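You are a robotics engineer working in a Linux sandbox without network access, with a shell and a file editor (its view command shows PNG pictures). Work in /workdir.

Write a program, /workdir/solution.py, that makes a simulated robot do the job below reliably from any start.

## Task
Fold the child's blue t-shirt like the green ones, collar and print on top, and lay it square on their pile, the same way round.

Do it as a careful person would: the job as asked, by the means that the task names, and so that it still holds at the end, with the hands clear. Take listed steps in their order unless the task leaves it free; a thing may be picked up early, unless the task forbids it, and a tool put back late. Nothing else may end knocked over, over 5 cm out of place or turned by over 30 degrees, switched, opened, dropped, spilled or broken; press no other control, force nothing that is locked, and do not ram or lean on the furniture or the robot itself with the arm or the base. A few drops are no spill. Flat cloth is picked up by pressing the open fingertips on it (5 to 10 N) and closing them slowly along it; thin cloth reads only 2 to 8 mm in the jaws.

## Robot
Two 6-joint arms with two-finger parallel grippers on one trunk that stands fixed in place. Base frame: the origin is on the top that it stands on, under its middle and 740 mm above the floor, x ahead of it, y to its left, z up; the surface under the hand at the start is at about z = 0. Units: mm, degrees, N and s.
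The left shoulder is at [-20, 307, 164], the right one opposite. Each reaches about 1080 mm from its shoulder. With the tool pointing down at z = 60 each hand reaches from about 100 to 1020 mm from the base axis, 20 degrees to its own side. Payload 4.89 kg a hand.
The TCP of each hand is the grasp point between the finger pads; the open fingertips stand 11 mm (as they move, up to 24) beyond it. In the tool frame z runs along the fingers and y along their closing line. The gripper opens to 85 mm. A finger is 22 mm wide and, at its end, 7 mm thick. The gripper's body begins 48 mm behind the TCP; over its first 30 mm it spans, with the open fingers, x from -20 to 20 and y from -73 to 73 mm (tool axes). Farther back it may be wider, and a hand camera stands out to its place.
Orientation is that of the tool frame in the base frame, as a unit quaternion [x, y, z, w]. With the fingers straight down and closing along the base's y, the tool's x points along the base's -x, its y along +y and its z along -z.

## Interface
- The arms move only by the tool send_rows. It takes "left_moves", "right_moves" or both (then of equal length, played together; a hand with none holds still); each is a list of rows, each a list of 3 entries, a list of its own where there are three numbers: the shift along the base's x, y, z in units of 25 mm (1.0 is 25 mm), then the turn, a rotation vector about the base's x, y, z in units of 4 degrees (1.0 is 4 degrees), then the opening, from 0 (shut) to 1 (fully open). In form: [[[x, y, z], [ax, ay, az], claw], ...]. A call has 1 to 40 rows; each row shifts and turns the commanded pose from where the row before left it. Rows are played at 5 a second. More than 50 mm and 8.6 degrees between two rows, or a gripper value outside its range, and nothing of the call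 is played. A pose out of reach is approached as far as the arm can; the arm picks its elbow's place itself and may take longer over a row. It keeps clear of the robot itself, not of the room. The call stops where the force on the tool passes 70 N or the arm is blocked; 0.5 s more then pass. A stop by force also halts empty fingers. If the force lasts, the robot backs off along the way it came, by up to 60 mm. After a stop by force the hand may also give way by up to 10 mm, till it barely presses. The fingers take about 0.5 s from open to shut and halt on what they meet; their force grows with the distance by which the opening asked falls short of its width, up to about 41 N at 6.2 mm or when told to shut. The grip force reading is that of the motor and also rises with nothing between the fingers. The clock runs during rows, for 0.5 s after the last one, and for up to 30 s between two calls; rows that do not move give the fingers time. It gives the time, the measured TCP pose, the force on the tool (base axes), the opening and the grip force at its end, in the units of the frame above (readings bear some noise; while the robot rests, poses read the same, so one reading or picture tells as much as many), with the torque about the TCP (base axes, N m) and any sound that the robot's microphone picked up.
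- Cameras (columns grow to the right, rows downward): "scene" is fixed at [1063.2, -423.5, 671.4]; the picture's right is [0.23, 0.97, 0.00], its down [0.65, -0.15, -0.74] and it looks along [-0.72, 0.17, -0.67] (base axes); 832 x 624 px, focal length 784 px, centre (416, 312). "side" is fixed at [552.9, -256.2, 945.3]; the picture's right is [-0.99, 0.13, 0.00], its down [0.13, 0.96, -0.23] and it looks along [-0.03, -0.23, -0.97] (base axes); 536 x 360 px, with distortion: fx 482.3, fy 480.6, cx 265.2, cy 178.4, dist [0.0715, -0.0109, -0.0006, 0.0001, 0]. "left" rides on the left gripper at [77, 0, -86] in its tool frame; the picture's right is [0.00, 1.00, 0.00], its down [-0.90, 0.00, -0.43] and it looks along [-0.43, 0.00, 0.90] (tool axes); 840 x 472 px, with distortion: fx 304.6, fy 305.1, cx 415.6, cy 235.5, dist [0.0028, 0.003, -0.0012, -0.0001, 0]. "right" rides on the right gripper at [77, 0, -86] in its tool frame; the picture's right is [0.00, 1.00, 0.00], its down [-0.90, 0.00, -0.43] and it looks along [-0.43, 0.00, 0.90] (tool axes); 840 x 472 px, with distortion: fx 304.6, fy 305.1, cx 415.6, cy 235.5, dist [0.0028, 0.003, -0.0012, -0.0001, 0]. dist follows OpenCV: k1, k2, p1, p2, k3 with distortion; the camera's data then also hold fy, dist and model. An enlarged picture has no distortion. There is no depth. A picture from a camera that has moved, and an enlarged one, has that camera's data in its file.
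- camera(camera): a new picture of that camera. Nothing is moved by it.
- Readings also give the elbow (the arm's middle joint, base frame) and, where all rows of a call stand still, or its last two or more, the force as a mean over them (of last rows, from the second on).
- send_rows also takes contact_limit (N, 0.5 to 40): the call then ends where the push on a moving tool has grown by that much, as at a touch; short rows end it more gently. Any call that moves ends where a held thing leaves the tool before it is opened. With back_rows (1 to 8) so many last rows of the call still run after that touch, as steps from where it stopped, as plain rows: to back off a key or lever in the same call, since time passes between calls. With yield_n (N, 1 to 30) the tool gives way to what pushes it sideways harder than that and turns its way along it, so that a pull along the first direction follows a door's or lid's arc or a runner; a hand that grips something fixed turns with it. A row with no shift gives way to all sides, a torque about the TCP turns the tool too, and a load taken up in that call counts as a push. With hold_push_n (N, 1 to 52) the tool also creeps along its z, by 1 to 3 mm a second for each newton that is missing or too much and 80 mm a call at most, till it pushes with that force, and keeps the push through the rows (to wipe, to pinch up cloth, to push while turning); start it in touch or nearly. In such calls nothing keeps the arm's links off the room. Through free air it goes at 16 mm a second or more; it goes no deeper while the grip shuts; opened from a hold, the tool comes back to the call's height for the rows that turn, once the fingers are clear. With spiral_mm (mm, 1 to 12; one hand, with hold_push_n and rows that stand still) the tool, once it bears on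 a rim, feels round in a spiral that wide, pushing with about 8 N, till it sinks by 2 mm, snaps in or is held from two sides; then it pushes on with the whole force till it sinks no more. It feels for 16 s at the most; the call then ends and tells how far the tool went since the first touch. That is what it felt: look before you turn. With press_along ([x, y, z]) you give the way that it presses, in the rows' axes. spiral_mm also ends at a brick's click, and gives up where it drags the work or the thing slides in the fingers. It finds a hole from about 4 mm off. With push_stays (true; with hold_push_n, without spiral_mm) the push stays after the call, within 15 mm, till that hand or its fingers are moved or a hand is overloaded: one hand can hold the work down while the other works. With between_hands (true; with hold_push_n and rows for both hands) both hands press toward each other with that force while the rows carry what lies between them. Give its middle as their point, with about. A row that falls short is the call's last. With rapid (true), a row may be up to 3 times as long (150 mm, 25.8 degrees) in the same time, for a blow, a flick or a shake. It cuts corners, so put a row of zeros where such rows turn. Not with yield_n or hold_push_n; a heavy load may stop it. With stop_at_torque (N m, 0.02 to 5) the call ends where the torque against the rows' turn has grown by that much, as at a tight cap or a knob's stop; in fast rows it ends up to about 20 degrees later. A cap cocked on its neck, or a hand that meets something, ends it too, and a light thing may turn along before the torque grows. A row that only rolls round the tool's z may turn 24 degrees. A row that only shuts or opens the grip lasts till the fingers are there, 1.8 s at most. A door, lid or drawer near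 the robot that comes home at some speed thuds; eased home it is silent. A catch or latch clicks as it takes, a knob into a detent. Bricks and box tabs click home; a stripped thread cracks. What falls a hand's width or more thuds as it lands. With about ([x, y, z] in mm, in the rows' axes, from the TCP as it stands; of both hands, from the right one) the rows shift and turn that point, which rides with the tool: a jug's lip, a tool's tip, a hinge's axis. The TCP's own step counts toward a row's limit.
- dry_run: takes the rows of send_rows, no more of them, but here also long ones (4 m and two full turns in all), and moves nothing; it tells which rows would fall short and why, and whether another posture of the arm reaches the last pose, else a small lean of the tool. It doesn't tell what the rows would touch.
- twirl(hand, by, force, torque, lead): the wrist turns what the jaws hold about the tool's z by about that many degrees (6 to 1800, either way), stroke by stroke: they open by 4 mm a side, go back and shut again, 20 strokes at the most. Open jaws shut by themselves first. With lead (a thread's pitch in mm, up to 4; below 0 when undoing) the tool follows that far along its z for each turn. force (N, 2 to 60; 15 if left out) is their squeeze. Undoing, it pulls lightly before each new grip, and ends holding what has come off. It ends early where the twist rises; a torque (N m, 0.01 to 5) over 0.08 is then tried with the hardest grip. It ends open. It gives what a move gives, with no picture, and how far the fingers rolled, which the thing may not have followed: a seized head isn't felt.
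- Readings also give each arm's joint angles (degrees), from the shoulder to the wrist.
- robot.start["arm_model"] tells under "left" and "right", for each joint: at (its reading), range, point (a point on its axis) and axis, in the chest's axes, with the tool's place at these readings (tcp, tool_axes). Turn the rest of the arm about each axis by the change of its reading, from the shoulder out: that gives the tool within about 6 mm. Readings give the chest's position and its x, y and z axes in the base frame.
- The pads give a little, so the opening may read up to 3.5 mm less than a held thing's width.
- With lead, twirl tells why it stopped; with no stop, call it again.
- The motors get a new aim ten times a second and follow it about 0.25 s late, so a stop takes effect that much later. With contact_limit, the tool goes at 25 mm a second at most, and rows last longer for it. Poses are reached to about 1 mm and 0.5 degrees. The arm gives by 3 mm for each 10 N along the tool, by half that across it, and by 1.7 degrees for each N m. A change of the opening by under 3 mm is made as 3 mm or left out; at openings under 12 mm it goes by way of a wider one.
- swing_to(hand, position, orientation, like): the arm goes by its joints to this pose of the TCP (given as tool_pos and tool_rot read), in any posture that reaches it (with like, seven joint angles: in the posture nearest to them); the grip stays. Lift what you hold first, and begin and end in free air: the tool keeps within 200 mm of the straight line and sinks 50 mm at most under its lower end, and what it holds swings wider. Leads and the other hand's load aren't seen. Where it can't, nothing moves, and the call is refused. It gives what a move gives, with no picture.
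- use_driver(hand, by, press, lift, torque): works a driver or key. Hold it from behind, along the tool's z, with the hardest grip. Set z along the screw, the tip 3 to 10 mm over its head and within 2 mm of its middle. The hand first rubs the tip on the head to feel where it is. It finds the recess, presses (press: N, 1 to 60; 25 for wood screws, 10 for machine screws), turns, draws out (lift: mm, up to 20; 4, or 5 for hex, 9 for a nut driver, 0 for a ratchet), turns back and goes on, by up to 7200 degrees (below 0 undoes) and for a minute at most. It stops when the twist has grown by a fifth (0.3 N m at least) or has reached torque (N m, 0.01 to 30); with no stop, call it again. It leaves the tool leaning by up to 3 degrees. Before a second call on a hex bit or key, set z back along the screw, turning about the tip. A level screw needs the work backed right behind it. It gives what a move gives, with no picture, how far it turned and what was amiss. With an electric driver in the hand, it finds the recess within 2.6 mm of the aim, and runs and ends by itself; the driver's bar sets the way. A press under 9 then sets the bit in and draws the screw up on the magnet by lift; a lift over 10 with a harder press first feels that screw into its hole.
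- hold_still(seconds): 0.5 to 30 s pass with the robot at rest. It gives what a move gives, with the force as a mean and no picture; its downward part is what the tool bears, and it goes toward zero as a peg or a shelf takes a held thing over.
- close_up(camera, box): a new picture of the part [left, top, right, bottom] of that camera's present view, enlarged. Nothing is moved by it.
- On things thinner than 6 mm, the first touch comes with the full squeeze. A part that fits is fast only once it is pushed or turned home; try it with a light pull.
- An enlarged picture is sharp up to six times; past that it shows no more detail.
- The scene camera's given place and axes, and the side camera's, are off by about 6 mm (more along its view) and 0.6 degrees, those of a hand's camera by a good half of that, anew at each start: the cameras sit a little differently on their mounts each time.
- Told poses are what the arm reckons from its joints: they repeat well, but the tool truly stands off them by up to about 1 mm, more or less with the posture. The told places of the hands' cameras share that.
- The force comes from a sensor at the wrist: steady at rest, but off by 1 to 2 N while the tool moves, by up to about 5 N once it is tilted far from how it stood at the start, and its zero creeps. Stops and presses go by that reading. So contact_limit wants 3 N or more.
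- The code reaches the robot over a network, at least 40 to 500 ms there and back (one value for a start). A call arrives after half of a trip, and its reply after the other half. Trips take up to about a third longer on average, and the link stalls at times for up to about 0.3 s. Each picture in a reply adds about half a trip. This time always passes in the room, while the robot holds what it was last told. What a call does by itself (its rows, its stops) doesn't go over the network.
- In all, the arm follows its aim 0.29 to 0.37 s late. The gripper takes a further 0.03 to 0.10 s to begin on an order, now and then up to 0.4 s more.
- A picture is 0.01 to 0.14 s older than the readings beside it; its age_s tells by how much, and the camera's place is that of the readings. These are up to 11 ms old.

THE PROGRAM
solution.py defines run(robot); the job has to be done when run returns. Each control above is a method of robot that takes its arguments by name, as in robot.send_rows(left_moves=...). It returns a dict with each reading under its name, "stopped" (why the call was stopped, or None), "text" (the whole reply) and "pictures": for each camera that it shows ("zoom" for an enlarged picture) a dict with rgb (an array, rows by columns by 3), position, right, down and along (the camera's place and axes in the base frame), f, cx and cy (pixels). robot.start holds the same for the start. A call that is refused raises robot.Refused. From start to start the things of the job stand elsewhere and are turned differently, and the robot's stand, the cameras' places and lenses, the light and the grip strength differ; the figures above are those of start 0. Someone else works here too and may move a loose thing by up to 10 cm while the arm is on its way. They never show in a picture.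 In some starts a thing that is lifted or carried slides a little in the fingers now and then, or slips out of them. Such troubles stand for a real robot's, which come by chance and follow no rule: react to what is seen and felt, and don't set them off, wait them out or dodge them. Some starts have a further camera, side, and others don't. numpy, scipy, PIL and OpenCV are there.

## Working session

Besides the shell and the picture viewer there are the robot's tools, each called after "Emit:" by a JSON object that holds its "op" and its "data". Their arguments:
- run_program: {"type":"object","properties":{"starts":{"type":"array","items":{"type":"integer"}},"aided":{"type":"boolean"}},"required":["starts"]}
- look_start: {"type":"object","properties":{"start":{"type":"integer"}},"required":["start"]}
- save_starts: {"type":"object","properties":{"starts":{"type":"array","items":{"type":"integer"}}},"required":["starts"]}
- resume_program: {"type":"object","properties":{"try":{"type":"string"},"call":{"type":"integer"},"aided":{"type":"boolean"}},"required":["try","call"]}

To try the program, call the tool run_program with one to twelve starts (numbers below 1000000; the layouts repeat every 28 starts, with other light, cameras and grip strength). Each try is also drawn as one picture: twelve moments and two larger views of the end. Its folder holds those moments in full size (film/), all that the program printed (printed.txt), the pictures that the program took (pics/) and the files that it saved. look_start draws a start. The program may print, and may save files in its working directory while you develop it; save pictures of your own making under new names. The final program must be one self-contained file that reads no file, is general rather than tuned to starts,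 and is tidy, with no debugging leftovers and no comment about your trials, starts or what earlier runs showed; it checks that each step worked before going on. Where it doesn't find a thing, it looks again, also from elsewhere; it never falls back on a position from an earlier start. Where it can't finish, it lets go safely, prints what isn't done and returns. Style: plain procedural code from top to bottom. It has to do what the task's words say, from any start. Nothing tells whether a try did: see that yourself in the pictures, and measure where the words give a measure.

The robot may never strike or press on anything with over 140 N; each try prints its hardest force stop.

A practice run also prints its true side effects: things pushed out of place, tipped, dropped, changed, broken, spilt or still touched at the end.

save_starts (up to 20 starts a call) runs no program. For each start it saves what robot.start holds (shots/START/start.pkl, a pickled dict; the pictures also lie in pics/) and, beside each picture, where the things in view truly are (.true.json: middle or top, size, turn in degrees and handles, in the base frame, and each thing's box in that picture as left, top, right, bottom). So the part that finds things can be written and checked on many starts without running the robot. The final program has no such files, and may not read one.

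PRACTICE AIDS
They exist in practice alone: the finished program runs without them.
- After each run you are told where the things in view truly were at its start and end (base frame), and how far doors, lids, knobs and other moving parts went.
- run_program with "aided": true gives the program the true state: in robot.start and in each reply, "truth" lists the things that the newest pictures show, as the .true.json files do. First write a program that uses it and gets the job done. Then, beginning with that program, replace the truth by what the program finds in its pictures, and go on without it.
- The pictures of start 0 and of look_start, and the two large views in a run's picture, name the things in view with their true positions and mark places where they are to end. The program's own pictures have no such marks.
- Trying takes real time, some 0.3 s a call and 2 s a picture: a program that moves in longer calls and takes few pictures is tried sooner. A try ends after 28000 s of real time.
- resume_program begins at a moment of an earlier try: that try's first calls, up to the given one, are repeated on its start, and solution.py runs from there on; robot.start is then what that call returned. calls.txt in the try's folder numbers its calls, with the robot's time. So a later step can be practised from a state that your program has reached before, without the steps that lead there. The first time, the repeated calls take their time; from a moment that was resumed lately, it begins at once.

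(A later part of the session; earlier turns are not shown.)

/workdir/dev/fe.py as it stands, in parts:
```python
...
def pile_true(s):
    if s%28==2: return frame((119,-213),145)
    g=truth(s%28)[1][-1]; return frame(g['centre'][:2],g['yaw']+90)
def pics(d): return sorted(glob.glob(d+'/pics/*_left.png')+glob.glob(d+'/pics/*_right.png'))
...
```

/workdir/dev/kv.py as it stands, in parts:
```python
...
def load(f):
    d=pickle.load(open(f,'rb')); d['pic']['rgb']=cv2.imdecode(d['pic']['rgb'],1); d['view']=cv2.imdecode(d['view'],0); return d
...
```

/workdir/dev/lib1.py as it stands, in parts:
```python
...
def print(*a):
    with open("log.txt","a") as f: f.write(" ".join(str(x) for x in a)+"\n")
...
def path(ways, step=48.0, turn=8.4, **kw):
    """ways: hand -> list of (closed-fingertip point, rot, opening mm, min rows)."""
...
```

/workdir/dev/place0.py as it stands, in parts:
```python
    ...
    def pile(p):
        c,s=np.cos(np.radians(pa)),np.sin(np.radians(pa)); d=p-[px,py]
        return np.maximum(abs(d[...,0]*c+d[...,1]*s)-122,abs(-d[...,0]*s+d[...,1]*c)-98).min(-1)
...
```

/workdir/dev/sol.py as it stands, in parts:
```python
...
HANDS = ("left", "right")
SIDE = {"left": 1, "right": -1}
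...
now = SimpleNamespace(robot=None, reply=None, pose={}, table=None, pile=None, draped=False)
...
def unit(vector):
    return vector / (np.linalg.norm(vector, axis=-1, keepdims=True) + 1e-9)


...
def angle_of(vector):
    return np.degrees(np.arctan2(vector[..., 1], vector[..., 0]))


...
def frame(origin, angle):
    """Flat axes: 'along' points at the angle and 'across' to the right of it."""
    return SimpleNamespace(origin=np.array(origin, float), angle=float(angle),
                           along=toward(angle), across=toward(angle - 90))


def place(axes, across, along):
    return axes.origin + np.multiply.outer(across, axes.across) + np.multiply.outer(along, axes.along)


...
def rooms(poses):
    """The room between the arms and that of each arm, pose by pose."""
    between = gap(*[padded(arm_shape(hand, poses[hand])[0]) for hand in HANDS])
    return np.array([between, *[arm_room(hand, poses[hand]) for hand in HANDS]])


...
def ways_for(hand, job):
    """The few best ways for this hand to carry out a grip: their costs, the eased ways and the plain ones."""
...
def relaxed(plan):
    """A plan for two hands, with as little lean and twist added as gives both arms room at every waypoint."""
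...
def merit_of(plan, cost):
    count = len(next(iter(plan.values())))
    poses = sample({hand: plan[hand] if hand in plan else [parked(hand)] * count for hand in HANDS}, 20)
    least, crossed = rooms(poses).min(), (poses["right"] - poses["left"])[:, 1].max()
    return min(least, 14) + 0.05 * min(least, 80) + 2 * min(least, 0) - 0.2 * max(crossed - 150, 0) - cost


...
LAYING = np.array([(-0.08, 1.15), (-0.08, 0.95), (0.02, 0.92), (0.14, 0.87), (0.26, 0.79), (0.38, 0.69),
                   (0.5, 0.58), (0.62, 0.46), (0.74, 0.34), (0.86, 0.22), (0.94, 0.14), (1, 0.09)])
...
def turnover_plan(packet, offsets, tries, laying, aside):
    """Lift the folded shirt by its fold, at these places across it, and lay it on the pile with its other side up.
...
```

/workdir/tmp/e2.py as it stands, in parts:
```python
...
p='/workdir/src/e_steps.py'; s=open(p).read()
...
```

View /workdir/tmp/m.jpg

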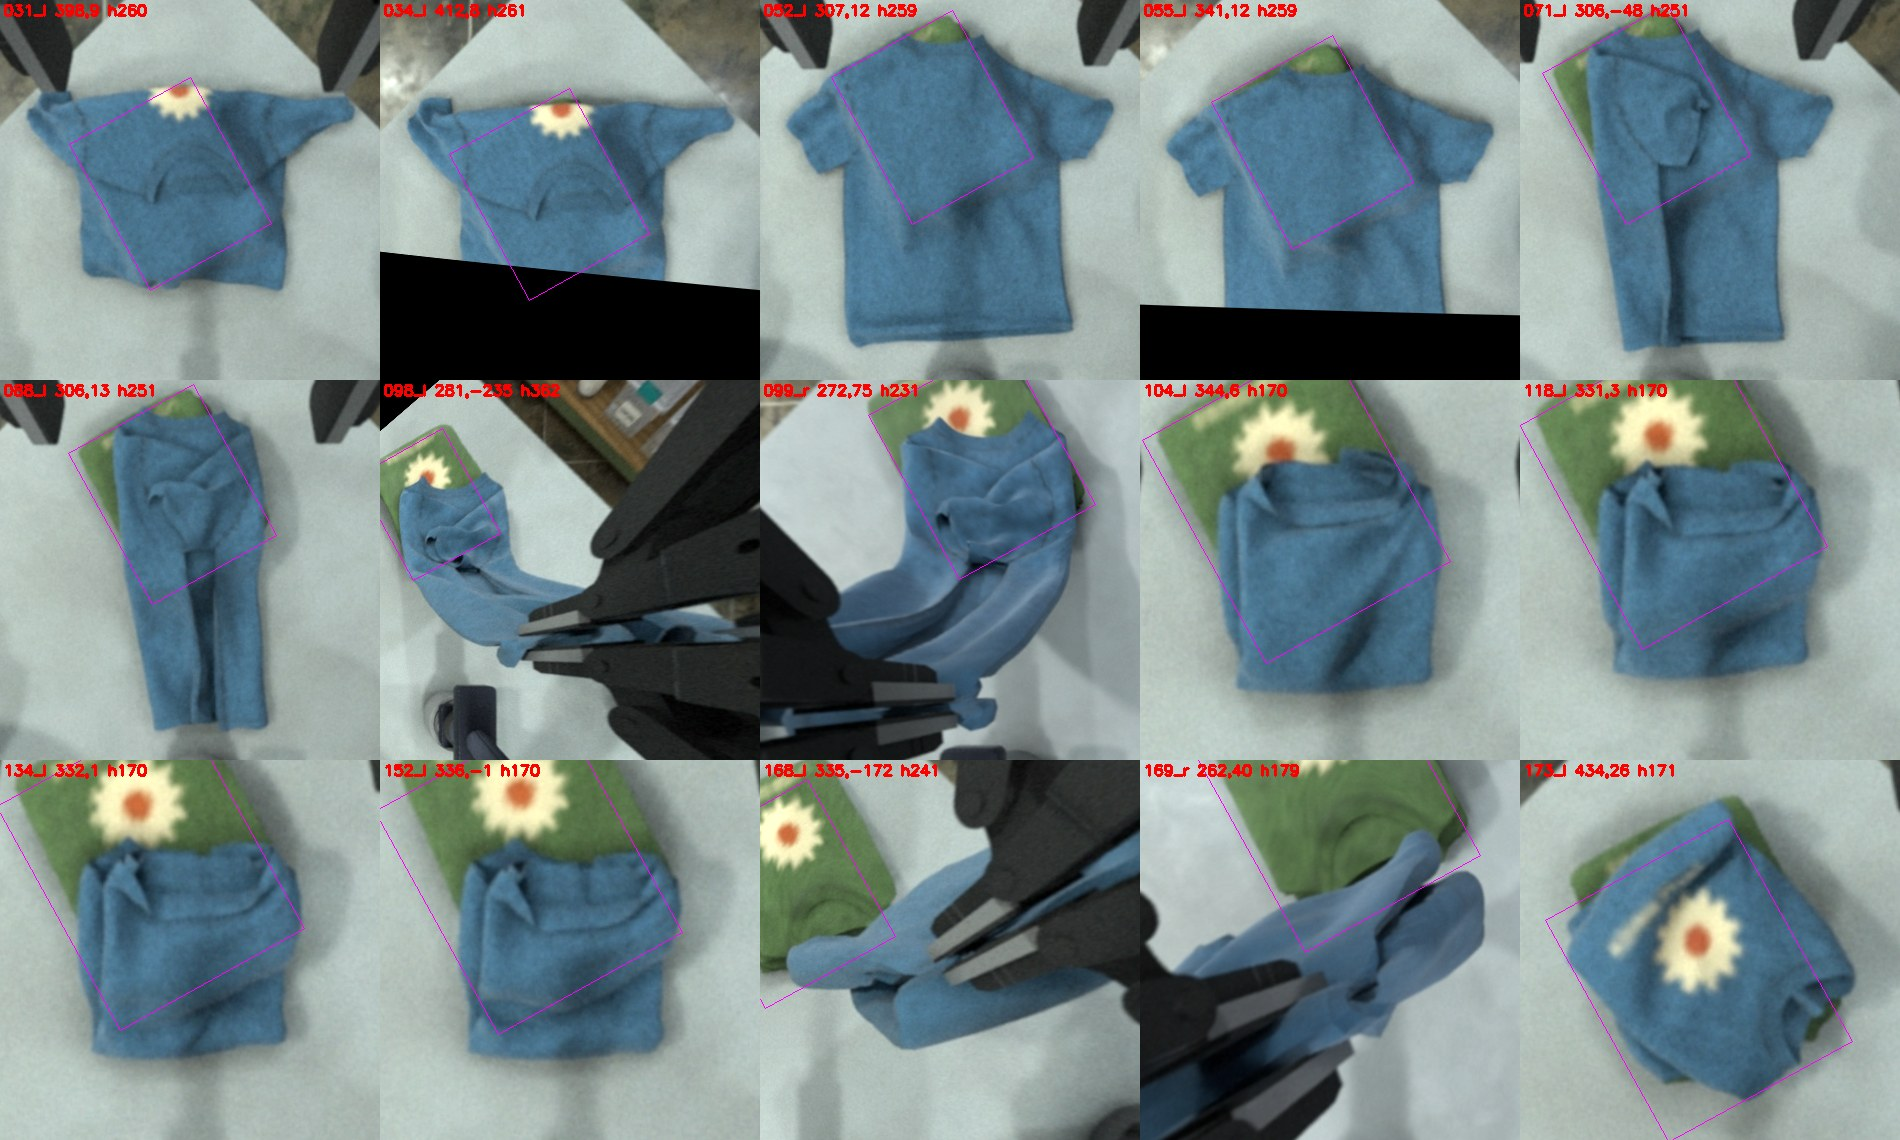

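```bash
cd /workdir; export OMP_NUM_THREADS=1 OPENBLAS_NUM_THREADS=1; grep -E "site|pile \(|drawn|packet|strip|diverg|beyond" tmp/rp2028.txt | cut -c1-200; grep -A1 packet tmp/rp2028.txt | grep plan| cut -c1-200; cat > dev/tp.py <<'E'
"""tp.py RUN_START...: the turnover's sideways leans and twists, taken from the recorded camera poses and a fresh plan"""
import sys; sys.path.insert(0,'/workdir/dev')
from fe import *
import sol
sol.note=lambda *a:0
for rs in sys.argv[1:]:
    run,s=rs.split('_'); fs=[f for f in pics(f'/workdir/runs/{run}_start{s}') if '/000_' not in f]
    P=[geo.load(f) for f in fs]; b=pile_true(int(s))
    # last pair of still_there pictures before the last glance pair
    low=[i for i,p in enumerate(P) if p['position'][2]<260]
    hi=[i for i in range(len(P)-1) if int(os.path.basename(fs[i+1])[:3])==int(os.path.basename(fs[i])[:3])+1 and 'left' in fs[i] and 'right' in fs[i+1] and P[i]['position'][2]>300 and i>6]
    g=hi[-1]; out=[]
    def tool(p):
        y=p['right']; z=0.9*p['along']-0.435*p['down']; z/=np.linalg.norm(z); x=np.cross(y,z); return p['position']-77*x+110*z,y,z
    res={}
    for name,idx in(('pinch',(g-2,g-1)),('top',(g,g+1))):
        T={('left' if 'left' in fs[i] else 'right'):tool(P[i]) for i in idx}
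        if len(T)<2: break
        ac=unit((T['right'][0]-T['left'][0])[:2]); al=np.array([-ac[1],ac[0]])
        res[name]=[(np.degrees(np.arcsin(T[h][2][:2]@ac))*(-1 if h=='left' else 1),np.degrees(np.arcsin(T[h][2][:2]@al)),(angle_of(T[h][1][:2])-angle_of(al)+90)%180-90) for h in HANDS]+[np.linalg.norm((T['right'][0]-T['left'][0])[:2]),angle_of(al)]
    if len(res)==2:
        a,c=res['pinch'],res['top']
        print(s,'L%-2d'%(int(s)%28),'ang %4.0f>%4.0f'%(a[3],c[3]),'apart %3.0f>%3.0f'%(a[2],c[2]),' | '.join('%s out %3.0f>%3.0f fwd %3.0f>%3.0f twist %3.0f>%3.0f'%(h[0],a[k][0],c[k][0],a[k][1],c[k][1],a[k][2],c[k][2]) for k,h in enumerate(HANDS)))
E
python dev/tp.py $(ls runs | grep -E "^0(38|40|41)_" | sed 's/start//')
```

```text
  pile (413 33) -151 187 224
  site (100 0.0) 0.0 68 True 175
  beyond -1 80
  beyond -1 135
  beyond -1 -12
  beyond -1 -2.3
  beyond 1 70
  beyond 1 142
  beyond 1 8.3
  beyond 1 5.7
  strip (96 -15) 5.5 429
  drawn (10 85)
  strip (245 0.1) 2.9 200
  packet (241 3.0) 1.0 170 216 0.0 180 32004
diverged at /workdir/runs/041_start2028/pics/122_left.png
  plan 15 (left (255 62 52 -89 0.0 0.0 40) (461 127 60 -61 -44 -24 0.0)) (right (257 -56 10 91 0.0 0.0 40) (519 24 60 119 -44 -24 0.0))
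2000 L12 ang   -4>  28 apart 124>123 l out   0>  0 fwd  -0>-12 twist  -0>  1 | r out  -0>  0 fwd  -0>-13 twist  -1>  1
2001 L13 ang    3> -42 apart 130>130 l out  -2>-11 fwd   0> 10 twist   1>  1 | r out -21> -5 fwd  -1>-17 twist   1> -5
2002 L14 ang  -71> -41 apart 125>125 l out  -3>-22 fwd  -0> 27 twist  -1> 18 | r out  -2> -2 fwd  -0>  5 twist  -1>-15
2003 L15 ang -107>-109 apart 108>111 l out -12>-21 fwd  -1> -7 twist  -1>  1 | r out -53>  0 fwd   1> 12 twist  -1>  3
2004 L16 ang  -15>  75 apart 124>122 l out   0> -3 fwd  -0>-15 twist  -0>  2 | r out   1> -0 fwd  -0>-11 twist  -0>  2
2005 L17 ang  -75> -30 apart 126>126 l out  -3>-11 fwd  -0>  5 twist  -1>  1 | r out  -4> -7 fwd  -0>-18 twist  -1> -3
2006 L18 ang    6>  59 apart 110>111 l out  -4> -3 fwd  -0>-13 twist  -0> 10 | r out   1> -5 fwd  -1>-12 twist  -0>  1
2007 L19 ang    4> -43 apart 117>116 l out  -4>-11 fwd  -0>  7 twist  -0> -0 | r out -23> -2 fwd   1>-23 twist  -1> -8
2008 L20 ang    9>  48 apart 119>119 l out   0> -2 fwd  -0>-12 twist   0>  1 | r out   0> -1 fwd  -0>-13 twist   0>  2
2009 L21 ang    0>  36 apart 129>131 l out   1>  0 fwd  -0>-12 twist   0>  0 | r out   1>  0 fwd  -0>-12 twist   0>  0
2010 L22 ang    6>  44 apart 112>111 l out  -5> -2 fwd   0>-13 twist   0>  5 | r out   1> -3 fwd  -0>-14 twist   0>  1
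2011 L23 ang    1>  52 apart 108>109 l out  -4> -2 fwd  -0>-13 twist   1>  9 | r out   0> -5 fwd  -0>-14 twist   1>  1
2012 L24 ang    4> -18 apart 116>117 l out  -6>-14 fwd   0> -1 twist   0> -6 | r out -23> -4 fwd  -0>-24 twist   0> -3
2013 L25 ang   -3>  45 apart 123>122 l out   1>  0 fwd  -0>-13 twist  -0>  0 | r out   0>  1 fwd  -0>-12 twist   0>  1
2014 L26 ang    2> -36 apart 125>124 l out   0> -2 fwd   0> -6 twist  -0> -0 | r out   0> -1 fwd  -0>-19 twist  -0> -4
2015 L27 ang   10>  31 apart 123>121 l out   0>  1 fwd  -0>-12 twist   0>  0 | r out   0>  0 fwd  -0>-12 twist   0>  0
2016 L0  ang  -72> -23 apart 120>119 l out  -1>-26 fwd  -0>  8 twist   0> -3 | r out  -4> -3 fwd   0>-13 twist  -0> -6
2017 L1  ang    2> -69 apart 123>124 l out  -4> -6 fwd   0>  5 twist   0> -8 | r out -22>  4 fwd  -1>-31 twist   0> -0
2018 L2  ang  -54> -37 apart 119>119 l out  -1>  1 fwd   0>-12 twist  -1> -0 | r out  -2>  0 fwd   0>-13 twist  -1> -0
2019 L3  ang    5> -35 apart 114>112 l out  -4> -6 fwd  -0> -3 twist   1> -0 | r out   1> -5 fwd  -0>-17 twist   1>  1
2020 L4  ang  -73> -55 apart 126>125 l out  -1> -2 fwd  -0>  7 twist   0> -1 | r out  -4> -4 fwd  -0>-21 twist   0> -2
2021 L5  ang   -3>  47 apart 120>120 l out   0>  1 fwd  -1>-12 twist   0>  0 | r out   0>  1 fwd  -0>-13 twist  -0>  1
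2022 L6  ang    6>  37 apart 120>120 l out   0>  1 fwd  -0>-12 twist   0> -0 | r out   0>  0 fwd  -0>-12 twist   1> -1
2023 L7  ang  -73> -21 apart 126>125 l out  -1>-21 fwd  -0> 13 twist   1>  3 | r out  -3> -0 fwd   0>-16 twist   0> -7
2024 L8  ang    3> -46 apart 124>123 l out  -4> -9 fwd   0>  5 twist   0> -1 | r out -22> -4 fwd  -0>-26 twist   1> -6
2025 L9  ang    2>  22 apart 131>131 l out   0>  0 fwd  -0>-12 twist  -0>  0 | r out   1>  0 fwd  -0>-12 twist   0>  0
2026 L10 ang   -1> -42 apart 122>120 l out  -4>-11 fwd   1>  7 twist   1> -4 | r out -23> -1 fwd  -1>-24 twist   1> -5
2027 L11 ang    4> -24 apart 134>135 l out   0>-19 fwd  -0> -5 twist  -0>  2 | r out -21>  1 fwd   0>-25 twist  -1> -0
2028 L12 ang   -2>  29 apart 114>113 l out   1>  0 fwd  -0>-12 twist   0> -0 | r out   0>  1 fwd  -0>-12 twist   0> -0
2029 L13 ang    5> -42 apart 128>128 l out  -2>-10 fwd   0> 10 twist  -0> -0 | r out -22> -5 fwd  -0>-19 twist   0> -4
2030 L14 ang  -71> -41 apart 121>122 l out  -2>-19 fwd  -0> 28 twist  -1> 17 | r out  -4> -1 fwd  -0>  4 twist  -1>-13
2031 L15 ang   -2>  72 apart 127>128 l out   0> -3 fwd  -0>-13 twist  -1>  9 | r out   1> -5 fwd   0>-11 twist  -1>  1
2032 L16 ang  -16>  76 apart 119>118 l out   0>  0 fwd  -0>-13 twist  -0>  6 | r out   0> -4 fwd  -0> -9 twist  -1>  2
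2033 L17 ang  -72> -29 apart 126>127 l out  -1> -9 fwd  -0>  4 twist  -1>  0 | r out  -4> -7 fwd  -0>-18 twist  -0> -3
2034 L18 ang    7>  56 apart 112>111 l out  -4> -3 fwd  -0>-13 twist  -0>  9 | r out   0> -5 fwd  -0>-14 twist  -0>  1
2035 L19 ang    4> -42 apart 137>135 l out  -1>-10 fwd   0>  3 twist  -0> -8 | r out -21>  5 fwd  -1>-26 twist   0> -5
```

```bash
cd /workdir; python - <<'E'
import cv2,numpy as np,glob
rows=[]
for s in ('041_start2027','041_start2035','041_start2026','041_start2033'):
    fs=sorted(glob.glob(f'runs/{s}/pics/*.png'))[-3:-1]
    rows.append(np.hstack([cv2.imread(f) for f in fs]))
cv2.imwrite('tmp/m.jpg',np.vstack(rows),[1,88])
E
```

```text
(no output)
```

View /workdir/tmp/m.jpg

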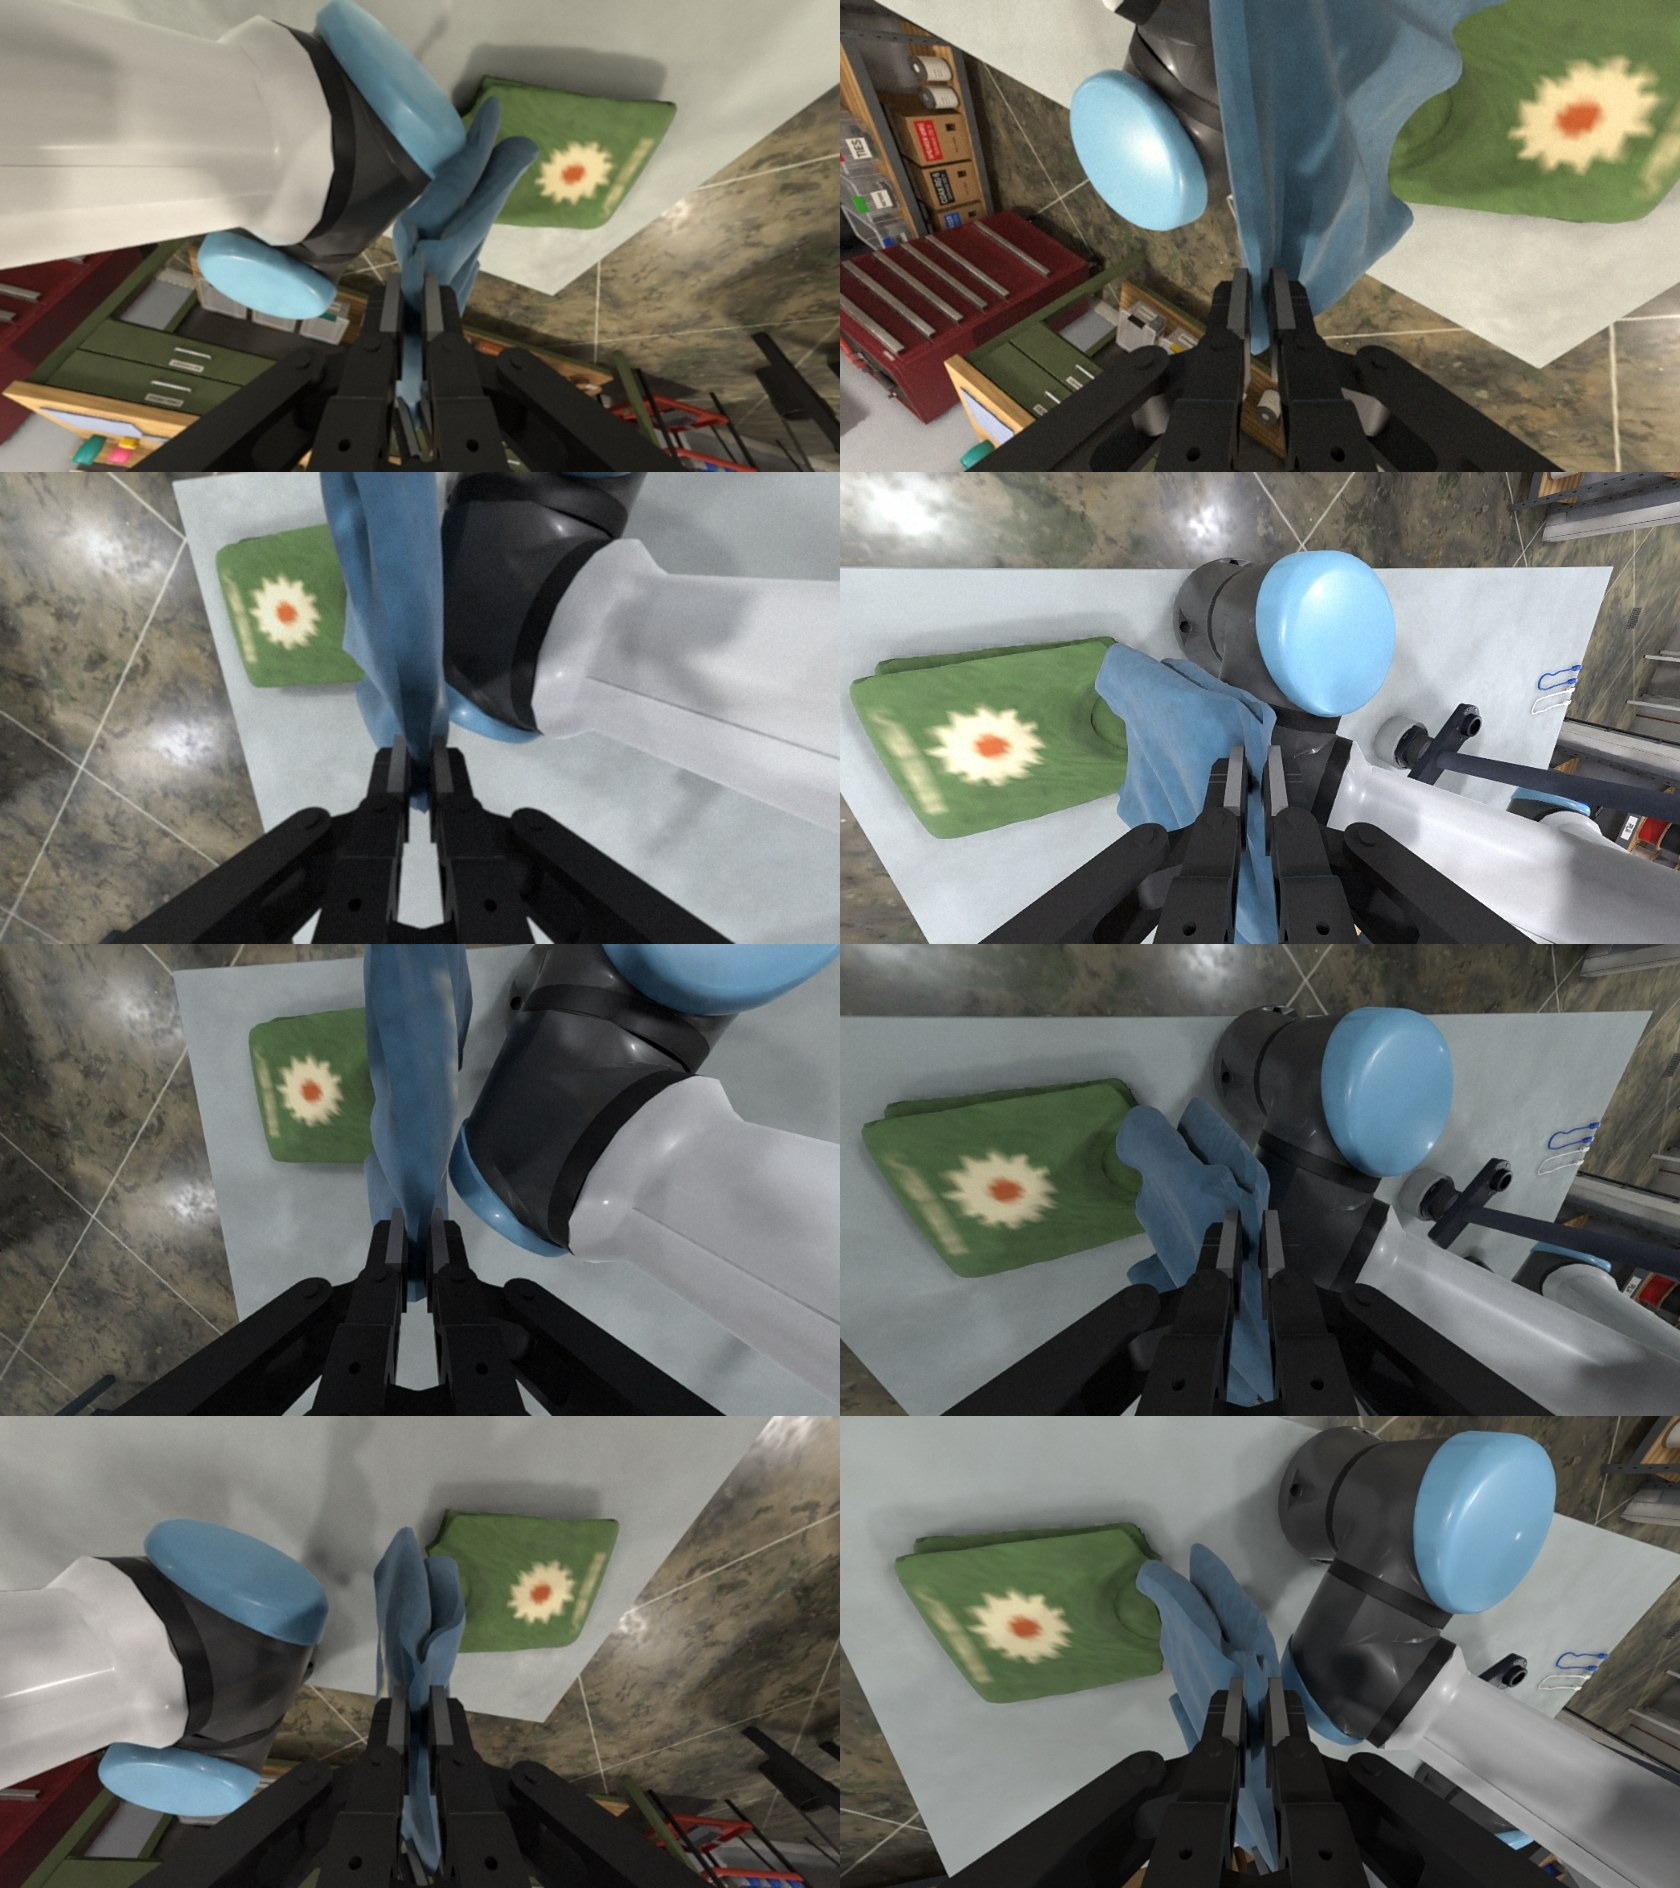

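```bash
cd /workdir; export OMP_NUM_THREADS=1 OPENBLAS_NUM_THREADS=1; grep -H -E "pile \(|packet|site" tmp/rp2035.txt tmp/rp2027.txt tmp/rp2032.txt| cut -c1-150; cat > dev/tq.py <<'E'
import sys; sys.path.insert(0,'/workdir/dev')
from fe import *
import sol
sol.note=lambda *a:0
def setup(L,pk=(328,-24,3.5),w=178):
    b=pile_true(L); now.pile=frame(place(b,-2,-1.5),b.angle); now.pile.width,now.pile.length=189,227; now.draped=False
    p=frame(pk[:2],pk[2]); p.width,p.length=w,216; return p
def outs(plan):
    ac=unit(plan['right'][:,:2]-plan['left'][:,:2]); return {h:(plan[h][:,4:6]*ac).sum(1)*-SIDE[h] for h in HANDS}
if __name__=='__main__':
  for L in (19,11):
    p=setup(L); jobs=[]
    _pg=sol.plan_grips
    sol.plan_grips=lambda *j,**k:(jobs.extend(j),_pg(*j,**k))[1]
    plan,m=turnover_plan(p,np.array([-1,1])*(p.width/2-26),0,LAYING,0); sol.plan_grips=_pg
    print(L,'merit',m,{h:plan[h][0].round() for h in HANDS}); o=outs(plan)
    for h in HANDS: print(h,o[h].round().astype(int).tolist())
    for ch in itertools.product(*[ways_for(h,j) for h,j in zip(HANDS,jobs)]):
        c,w,pl=zip(*ch); E=dict(zip(HANDS,w)); P=dict(zip(HANDS,pl)); r=rooms(P); re_=rooms(E)
        print(' yaws',[int(x[0,3]) for x in pl],'cost %.1f merit %.0f'%(sum(c),merit_of(E,sum(c))),'plain first',r[:,0].round(),'plain min',r.min(1).round(),'eased min',re_.min(1).round(),'at',re_.argmin(1))
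        F=relaxed(P); o=outs(F); print('    relaxed merit %.0f'%merit_of(F,0),rooms(F).min(1).round(),*[(h[0],o[h][[0,5,12,20,24,-1]].round().astype(int).tolist()) for h in HANDS])
E
python dev/tq.py
```

```text
tmp/rp2035.txt:  pile (300 -521) 136 188 227
tmp/rp2035.txt:  site (140 -15) 0.0 86 False 175
tmp/rp2035.txt:  pile (301 -521) 137 188 226
tmp/rp2035.txt:  packet (312 -3.5) 3.6 187 222 2.9 190 38900
tmp/rp2035.txt:  beyond the pile (12 16 4.2 -4.3) 42180 407
tmp/rp2032.txt:  pile (524 272) -104 187 223
tmp/rp2032.txt:  site (128 -54) -15 70 False 175
tmp/rp2032.txt:  packet (305 -97) -16 170 213 -17 180 34976
tmp/rp2032.txt:  beyond the pile (-6.9 28 0.9 -12) 38036 930
19 merit -1.005968641296933 {'left': array([339.,  40.,  10.,  94.,   0.,  -1.,  40.]), 'right': array([347., -86.,  10.,  94.,  -1.,  23.,  40.])}
left [-1, -1, 0, -1, -1, -1, -1, -1, -1, -1, -1, -1, -1, 0, 0, 1, 1, -1, -3, -5, -7, -10, -11, -14, -15, -14, -13, -13, -16, -19, -23, -26, -31, -33, -37]
right [-23, -23, -24, -24, -23, -23, -23, -23, -23, -22, -23, -22, -22, -22, -22, -22, -21, -19, -17, -13, -10, -4, 2, 8, 17, 12, 7, 2, -1, -4, -6, -6, -6, -6, -6]
 yaws [93, 93] cost 2.6 merit -265 plain first [-33.  81. 151.] plain min [ -76. -330.  -15.] eased min [-38. -86.  16.] at [18 33 20]
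    relaxed merit 15 [17. 17. 22.] ('l', [-1, -1, -1, -7, -15, -36]) ('r', [-23, -23, -22, -9, 17, -3])
 yaws [93, -86] cost 2.6 merit -265 plain first [-60.  81. 106.] plain min [ -76. -330.  -15.] eased min [-60. -86.  16.] at [10 33 20]
    relaxed merit 14 [16. 17. 27.] ('l', [-23, -10, -3, -6, -18, -35]) ('r', [-27, -5, -19, -8, 18, -5])
 yaws [-86, 93] cost 2.6 merit -265 plain first [ 26. 172. 151.] plain min [ -76. -330.  -15.] eased min [-36. -86.  16.] at [21 33 20]
    relaxed merit 10 [16. 17. 18.] ('l', [0, 0, 0, -5, -15, -36]) ('r', [0, 0, 0, -1, 16, -3])
 yaws [-86, -86] cost 2.6 merit -265 plain first [-33. 172. 106.] plain min [ -76. -330.  -15.] eased min [-37. -86.  16.] at [18 33 20]
    relaxed merit 15 [16. 17. 28.] ('l', [-1, -1, 2, -6, -23, -36]) ('r', [-22, -23, -22, -12, 18, -3])
11 merit -0.4386110444596074 {'left': array([339.,  40.,  10.,  94.,   0.,  -1.,  40.]), 'right': array([347., -86.,  10.,  94.,  -1.,  23.,  40.])}
left [-1, -1, 0, -1, -1, -1, -1, -1, 0, 0, 0, 1, 0, 0, -1, -1, 0, -1, -2, -5, -8, -11, -13, -15, -18, -19, -20, -20, -20, -22, -25, -29, -33, -35, -35]
right [-23, -23, -24, -24, -23, -23, -23, -23, -24, -24, -24, -23, -23, -23, -22, -22, -22, -21, -19, -15, -10, -5, 0, 5, 12, 7, 4, 1, 0, 1, 2, 2, 2, 2, 2]
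 yaws [93, 93] cost 2.4 merit -215 plain first [-33.  81. 151.] plain min [ -43. -266.   -1.] eased min [-70. -18.  16.] at [23 33 19]
    relaxed merit 15 [17. 17. 42.] ('l', [-1, -1, 0, -8, -18, -35]) ('r', [-23, -23, -23, -10, 13, 3])
 yaws [93, -86] cost 2.4 merit -215 plain first [-60.  81. 106.] plain min [ -60. -266.   -1.] eased min [-70. -18.  16.] at [23 33 19]
    relaxed merit 14 [17. 18. 48.] ('l', [-23, -10, -2, -6, -13, -38]) ('r', [-26, -4, -19, -12, 12, 2])
 yaws [-86, 93] cost 2.4 merit -215 plain first [ 26. 172. 151.] plain min [ -43. -266.   -1.] eased min [-70. -18.  16.] at [23 33 19]
    relaxed merit 14 [17. 17. 18.] ('l', [0, 0, 0, -7, -22, -35]) ('r', [0, 0, 0, -1, 16, 3])
 yaws [-86, -86] cost 2.4 merit -215 plain first [-33. 172. 106.] plain min [ -43. -266.   -1.] eased min [-70. -18.  16.] at [23 33 19]
    relaxed merit 15 [16. 17. 43.] ('l', [-1, -1, 1, -7, -17, -35]) ('r', [-22, -23, -23, -12, 13, 3])
```

```bash
cd /workdir; wc -l src/*.py; grep -n "^def " src/e_steps.py src/d_hold.py; cat dev/tq.py
```

```text
  336 src/a_arm.py
  231 src/b_see.py
  138 src/c_shape.py
  213 src/d_hold.py
  420 src/e_steps.py
   32 src/z_dev.py
 1370 total
src/e_steps.py:8:def sleeve_plan(sleeves, site, tries):
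src/e_steps.py:29:def hem_plan(hem, site, crease, tries):
src/e_steps.py:55:def choose_site(sleeves, tries):
src/e_steps.py:71:def open_out(seen, site):
src/e_steps.py:86:def spread_shirt(near):
src/e_steps.py:108:def flap_grip(body, side, points, half_width, tries):
src/e_steps.py:130:def fold_side(body, seen, side):
src/e_steps.py:157:def half_plan(points, body, draw, tries):
src/e_steps.py:184:def draw_off_pile(plan, body, aim):
src/e_steps.py:209:def fold_in_half(axes, seen):
src/e_steps.py:225:def packet_of(seen, collar_angle):
src/e_steps.py:241:def allow_for_leans(plan, packet, goal):
src/e_steps.py:252:def turnover_plan(packet, offsets, tries, laying, aside):
src/e_steps.py:286:def follow_pile(plan, first):
src/e_steps.py:298:def look_on_pile():
src/e_steps.py:302:def choose_turnover(packet, tries):
src/e_steps.py:320:def finish_laying(plan, rest):
src/e_steps.py:328:def lay_on_pile(axes, seen):
src/e_steps.py:348:def pulls_to_square(seen, width):
src/e_steps.py:363:def square_up(width):
src/e_steps.py:381:def check_result(seen):
src/e_steps.py:392:def find_things():
src/e_steps.py:405:def run(robot):
src/d_hold.py:6:def off_edge(spot, closing, opening):
src/d_hold.py:13:def on_one_level(choices, opening):
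src/d_hold.py:18:def grip(spot, closing, opening, thickness, way, turns=(0,), cloth=None):
src/d_hold.py:33:def ways_for(hand, job):
src/d_hold.py:47:def relaxed(plan):
src/d_hold.py:66:def merit_of(plan, cost):
src/d_hold.py:73:def plan_grips(*jobs, fittings=2):
src/d_hold.py:98:def still_there(plan, seen):
src/d_hold.py:111:def along_fingers(pose, distance):
src/d_hold.py:115:def touching(pose):
src/d_hold.py:121:def hover(plan):
src/d_hold.py:125:def within_reach(plan):
src/d_hold.py:129:def pinch(plan, seen, thickness=0.0):
src/d_hold.py:151:def release(hands, opening=24):
src/d_hold.py:161:def carry(plan, first=1, last=None, pace=45.0):
src/d_hold.py:168:def put_down(plan, backward):
src/d_hold.py:176:def stretch(plan, at):
src/d_hold.py:187:def lay_out(plan):
src/d_hold.py:198:def finish_fold(plan, kept):
src/d_hold.py:205:def let_go():
import sys; sys.path.insert(0,'/workdir/dev')
from fe import *
import sol
sol.note=lambda *a:0
def setup(L,pk=(328,-24,3.5),w=178):
    b=pile_true(L); now.pile=frame(place(b,-2,-1.5),b.angle); now.pile.width,now.pile.length=189,227; now.draped=False
    p=frame(pk[:2],pk[2]); p.width,p.length=w,216; return p
def outs(plan):
    ac=unit(plan['right'][:,:2]-plan['left'][:,:2]); return {h:(plan[h][:,4:6]*ac).sum(1)*-SIDE[h] for h in HANDS}
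if __name__=='__main__':
  for L in (19,11):
    p=setup(L); jobs=[]
    _pg=sol.plan_grips
    sol.plan_grips=lambda *j,**k:(jobs.extend(j),_pg(*j,**k))[1]
    plan,m=turnover_plan(p,np.array([-1,1])*(p.width/2-26),0,LAYING,0); sol.plan_grips=_pg
    print(L,'merit',m,{h:plan[h][0].round() for h in HANDS}); o=outs(plan)
    for h in HANDS: print(h,o[h].round().astype(int).tolist())
    for ch in itertools.product(*[ways_for(h,j) for h,j in zip(HANDS,jobs)]):
        c,w,pl=zip(*ch); E=dict(zip(HANDS,w)); P=dict(zip(HANDS,pl)); r=rooms(P); re_=rooms(E)
        print(' yaws',[int(x[0,3]) for x in pl],'cost %.1f merit %.0f'%(sum(c),merit_of(E,sum(c))),'plain first',r[:,0].round(),'plain min',r.min(1).round(),'eased min',re_.min(1).round(),'at',re_.argmin(1))
        F=relaxed(P); o=outs(F); print('    relaxed merit %.0f'%merit_of(F,0),rooms(F).min(1).round(),*[(h[0],o[h][[0,5,12,20,24,-1]].round().astype(int).tolist()) for h in HANDS])
```

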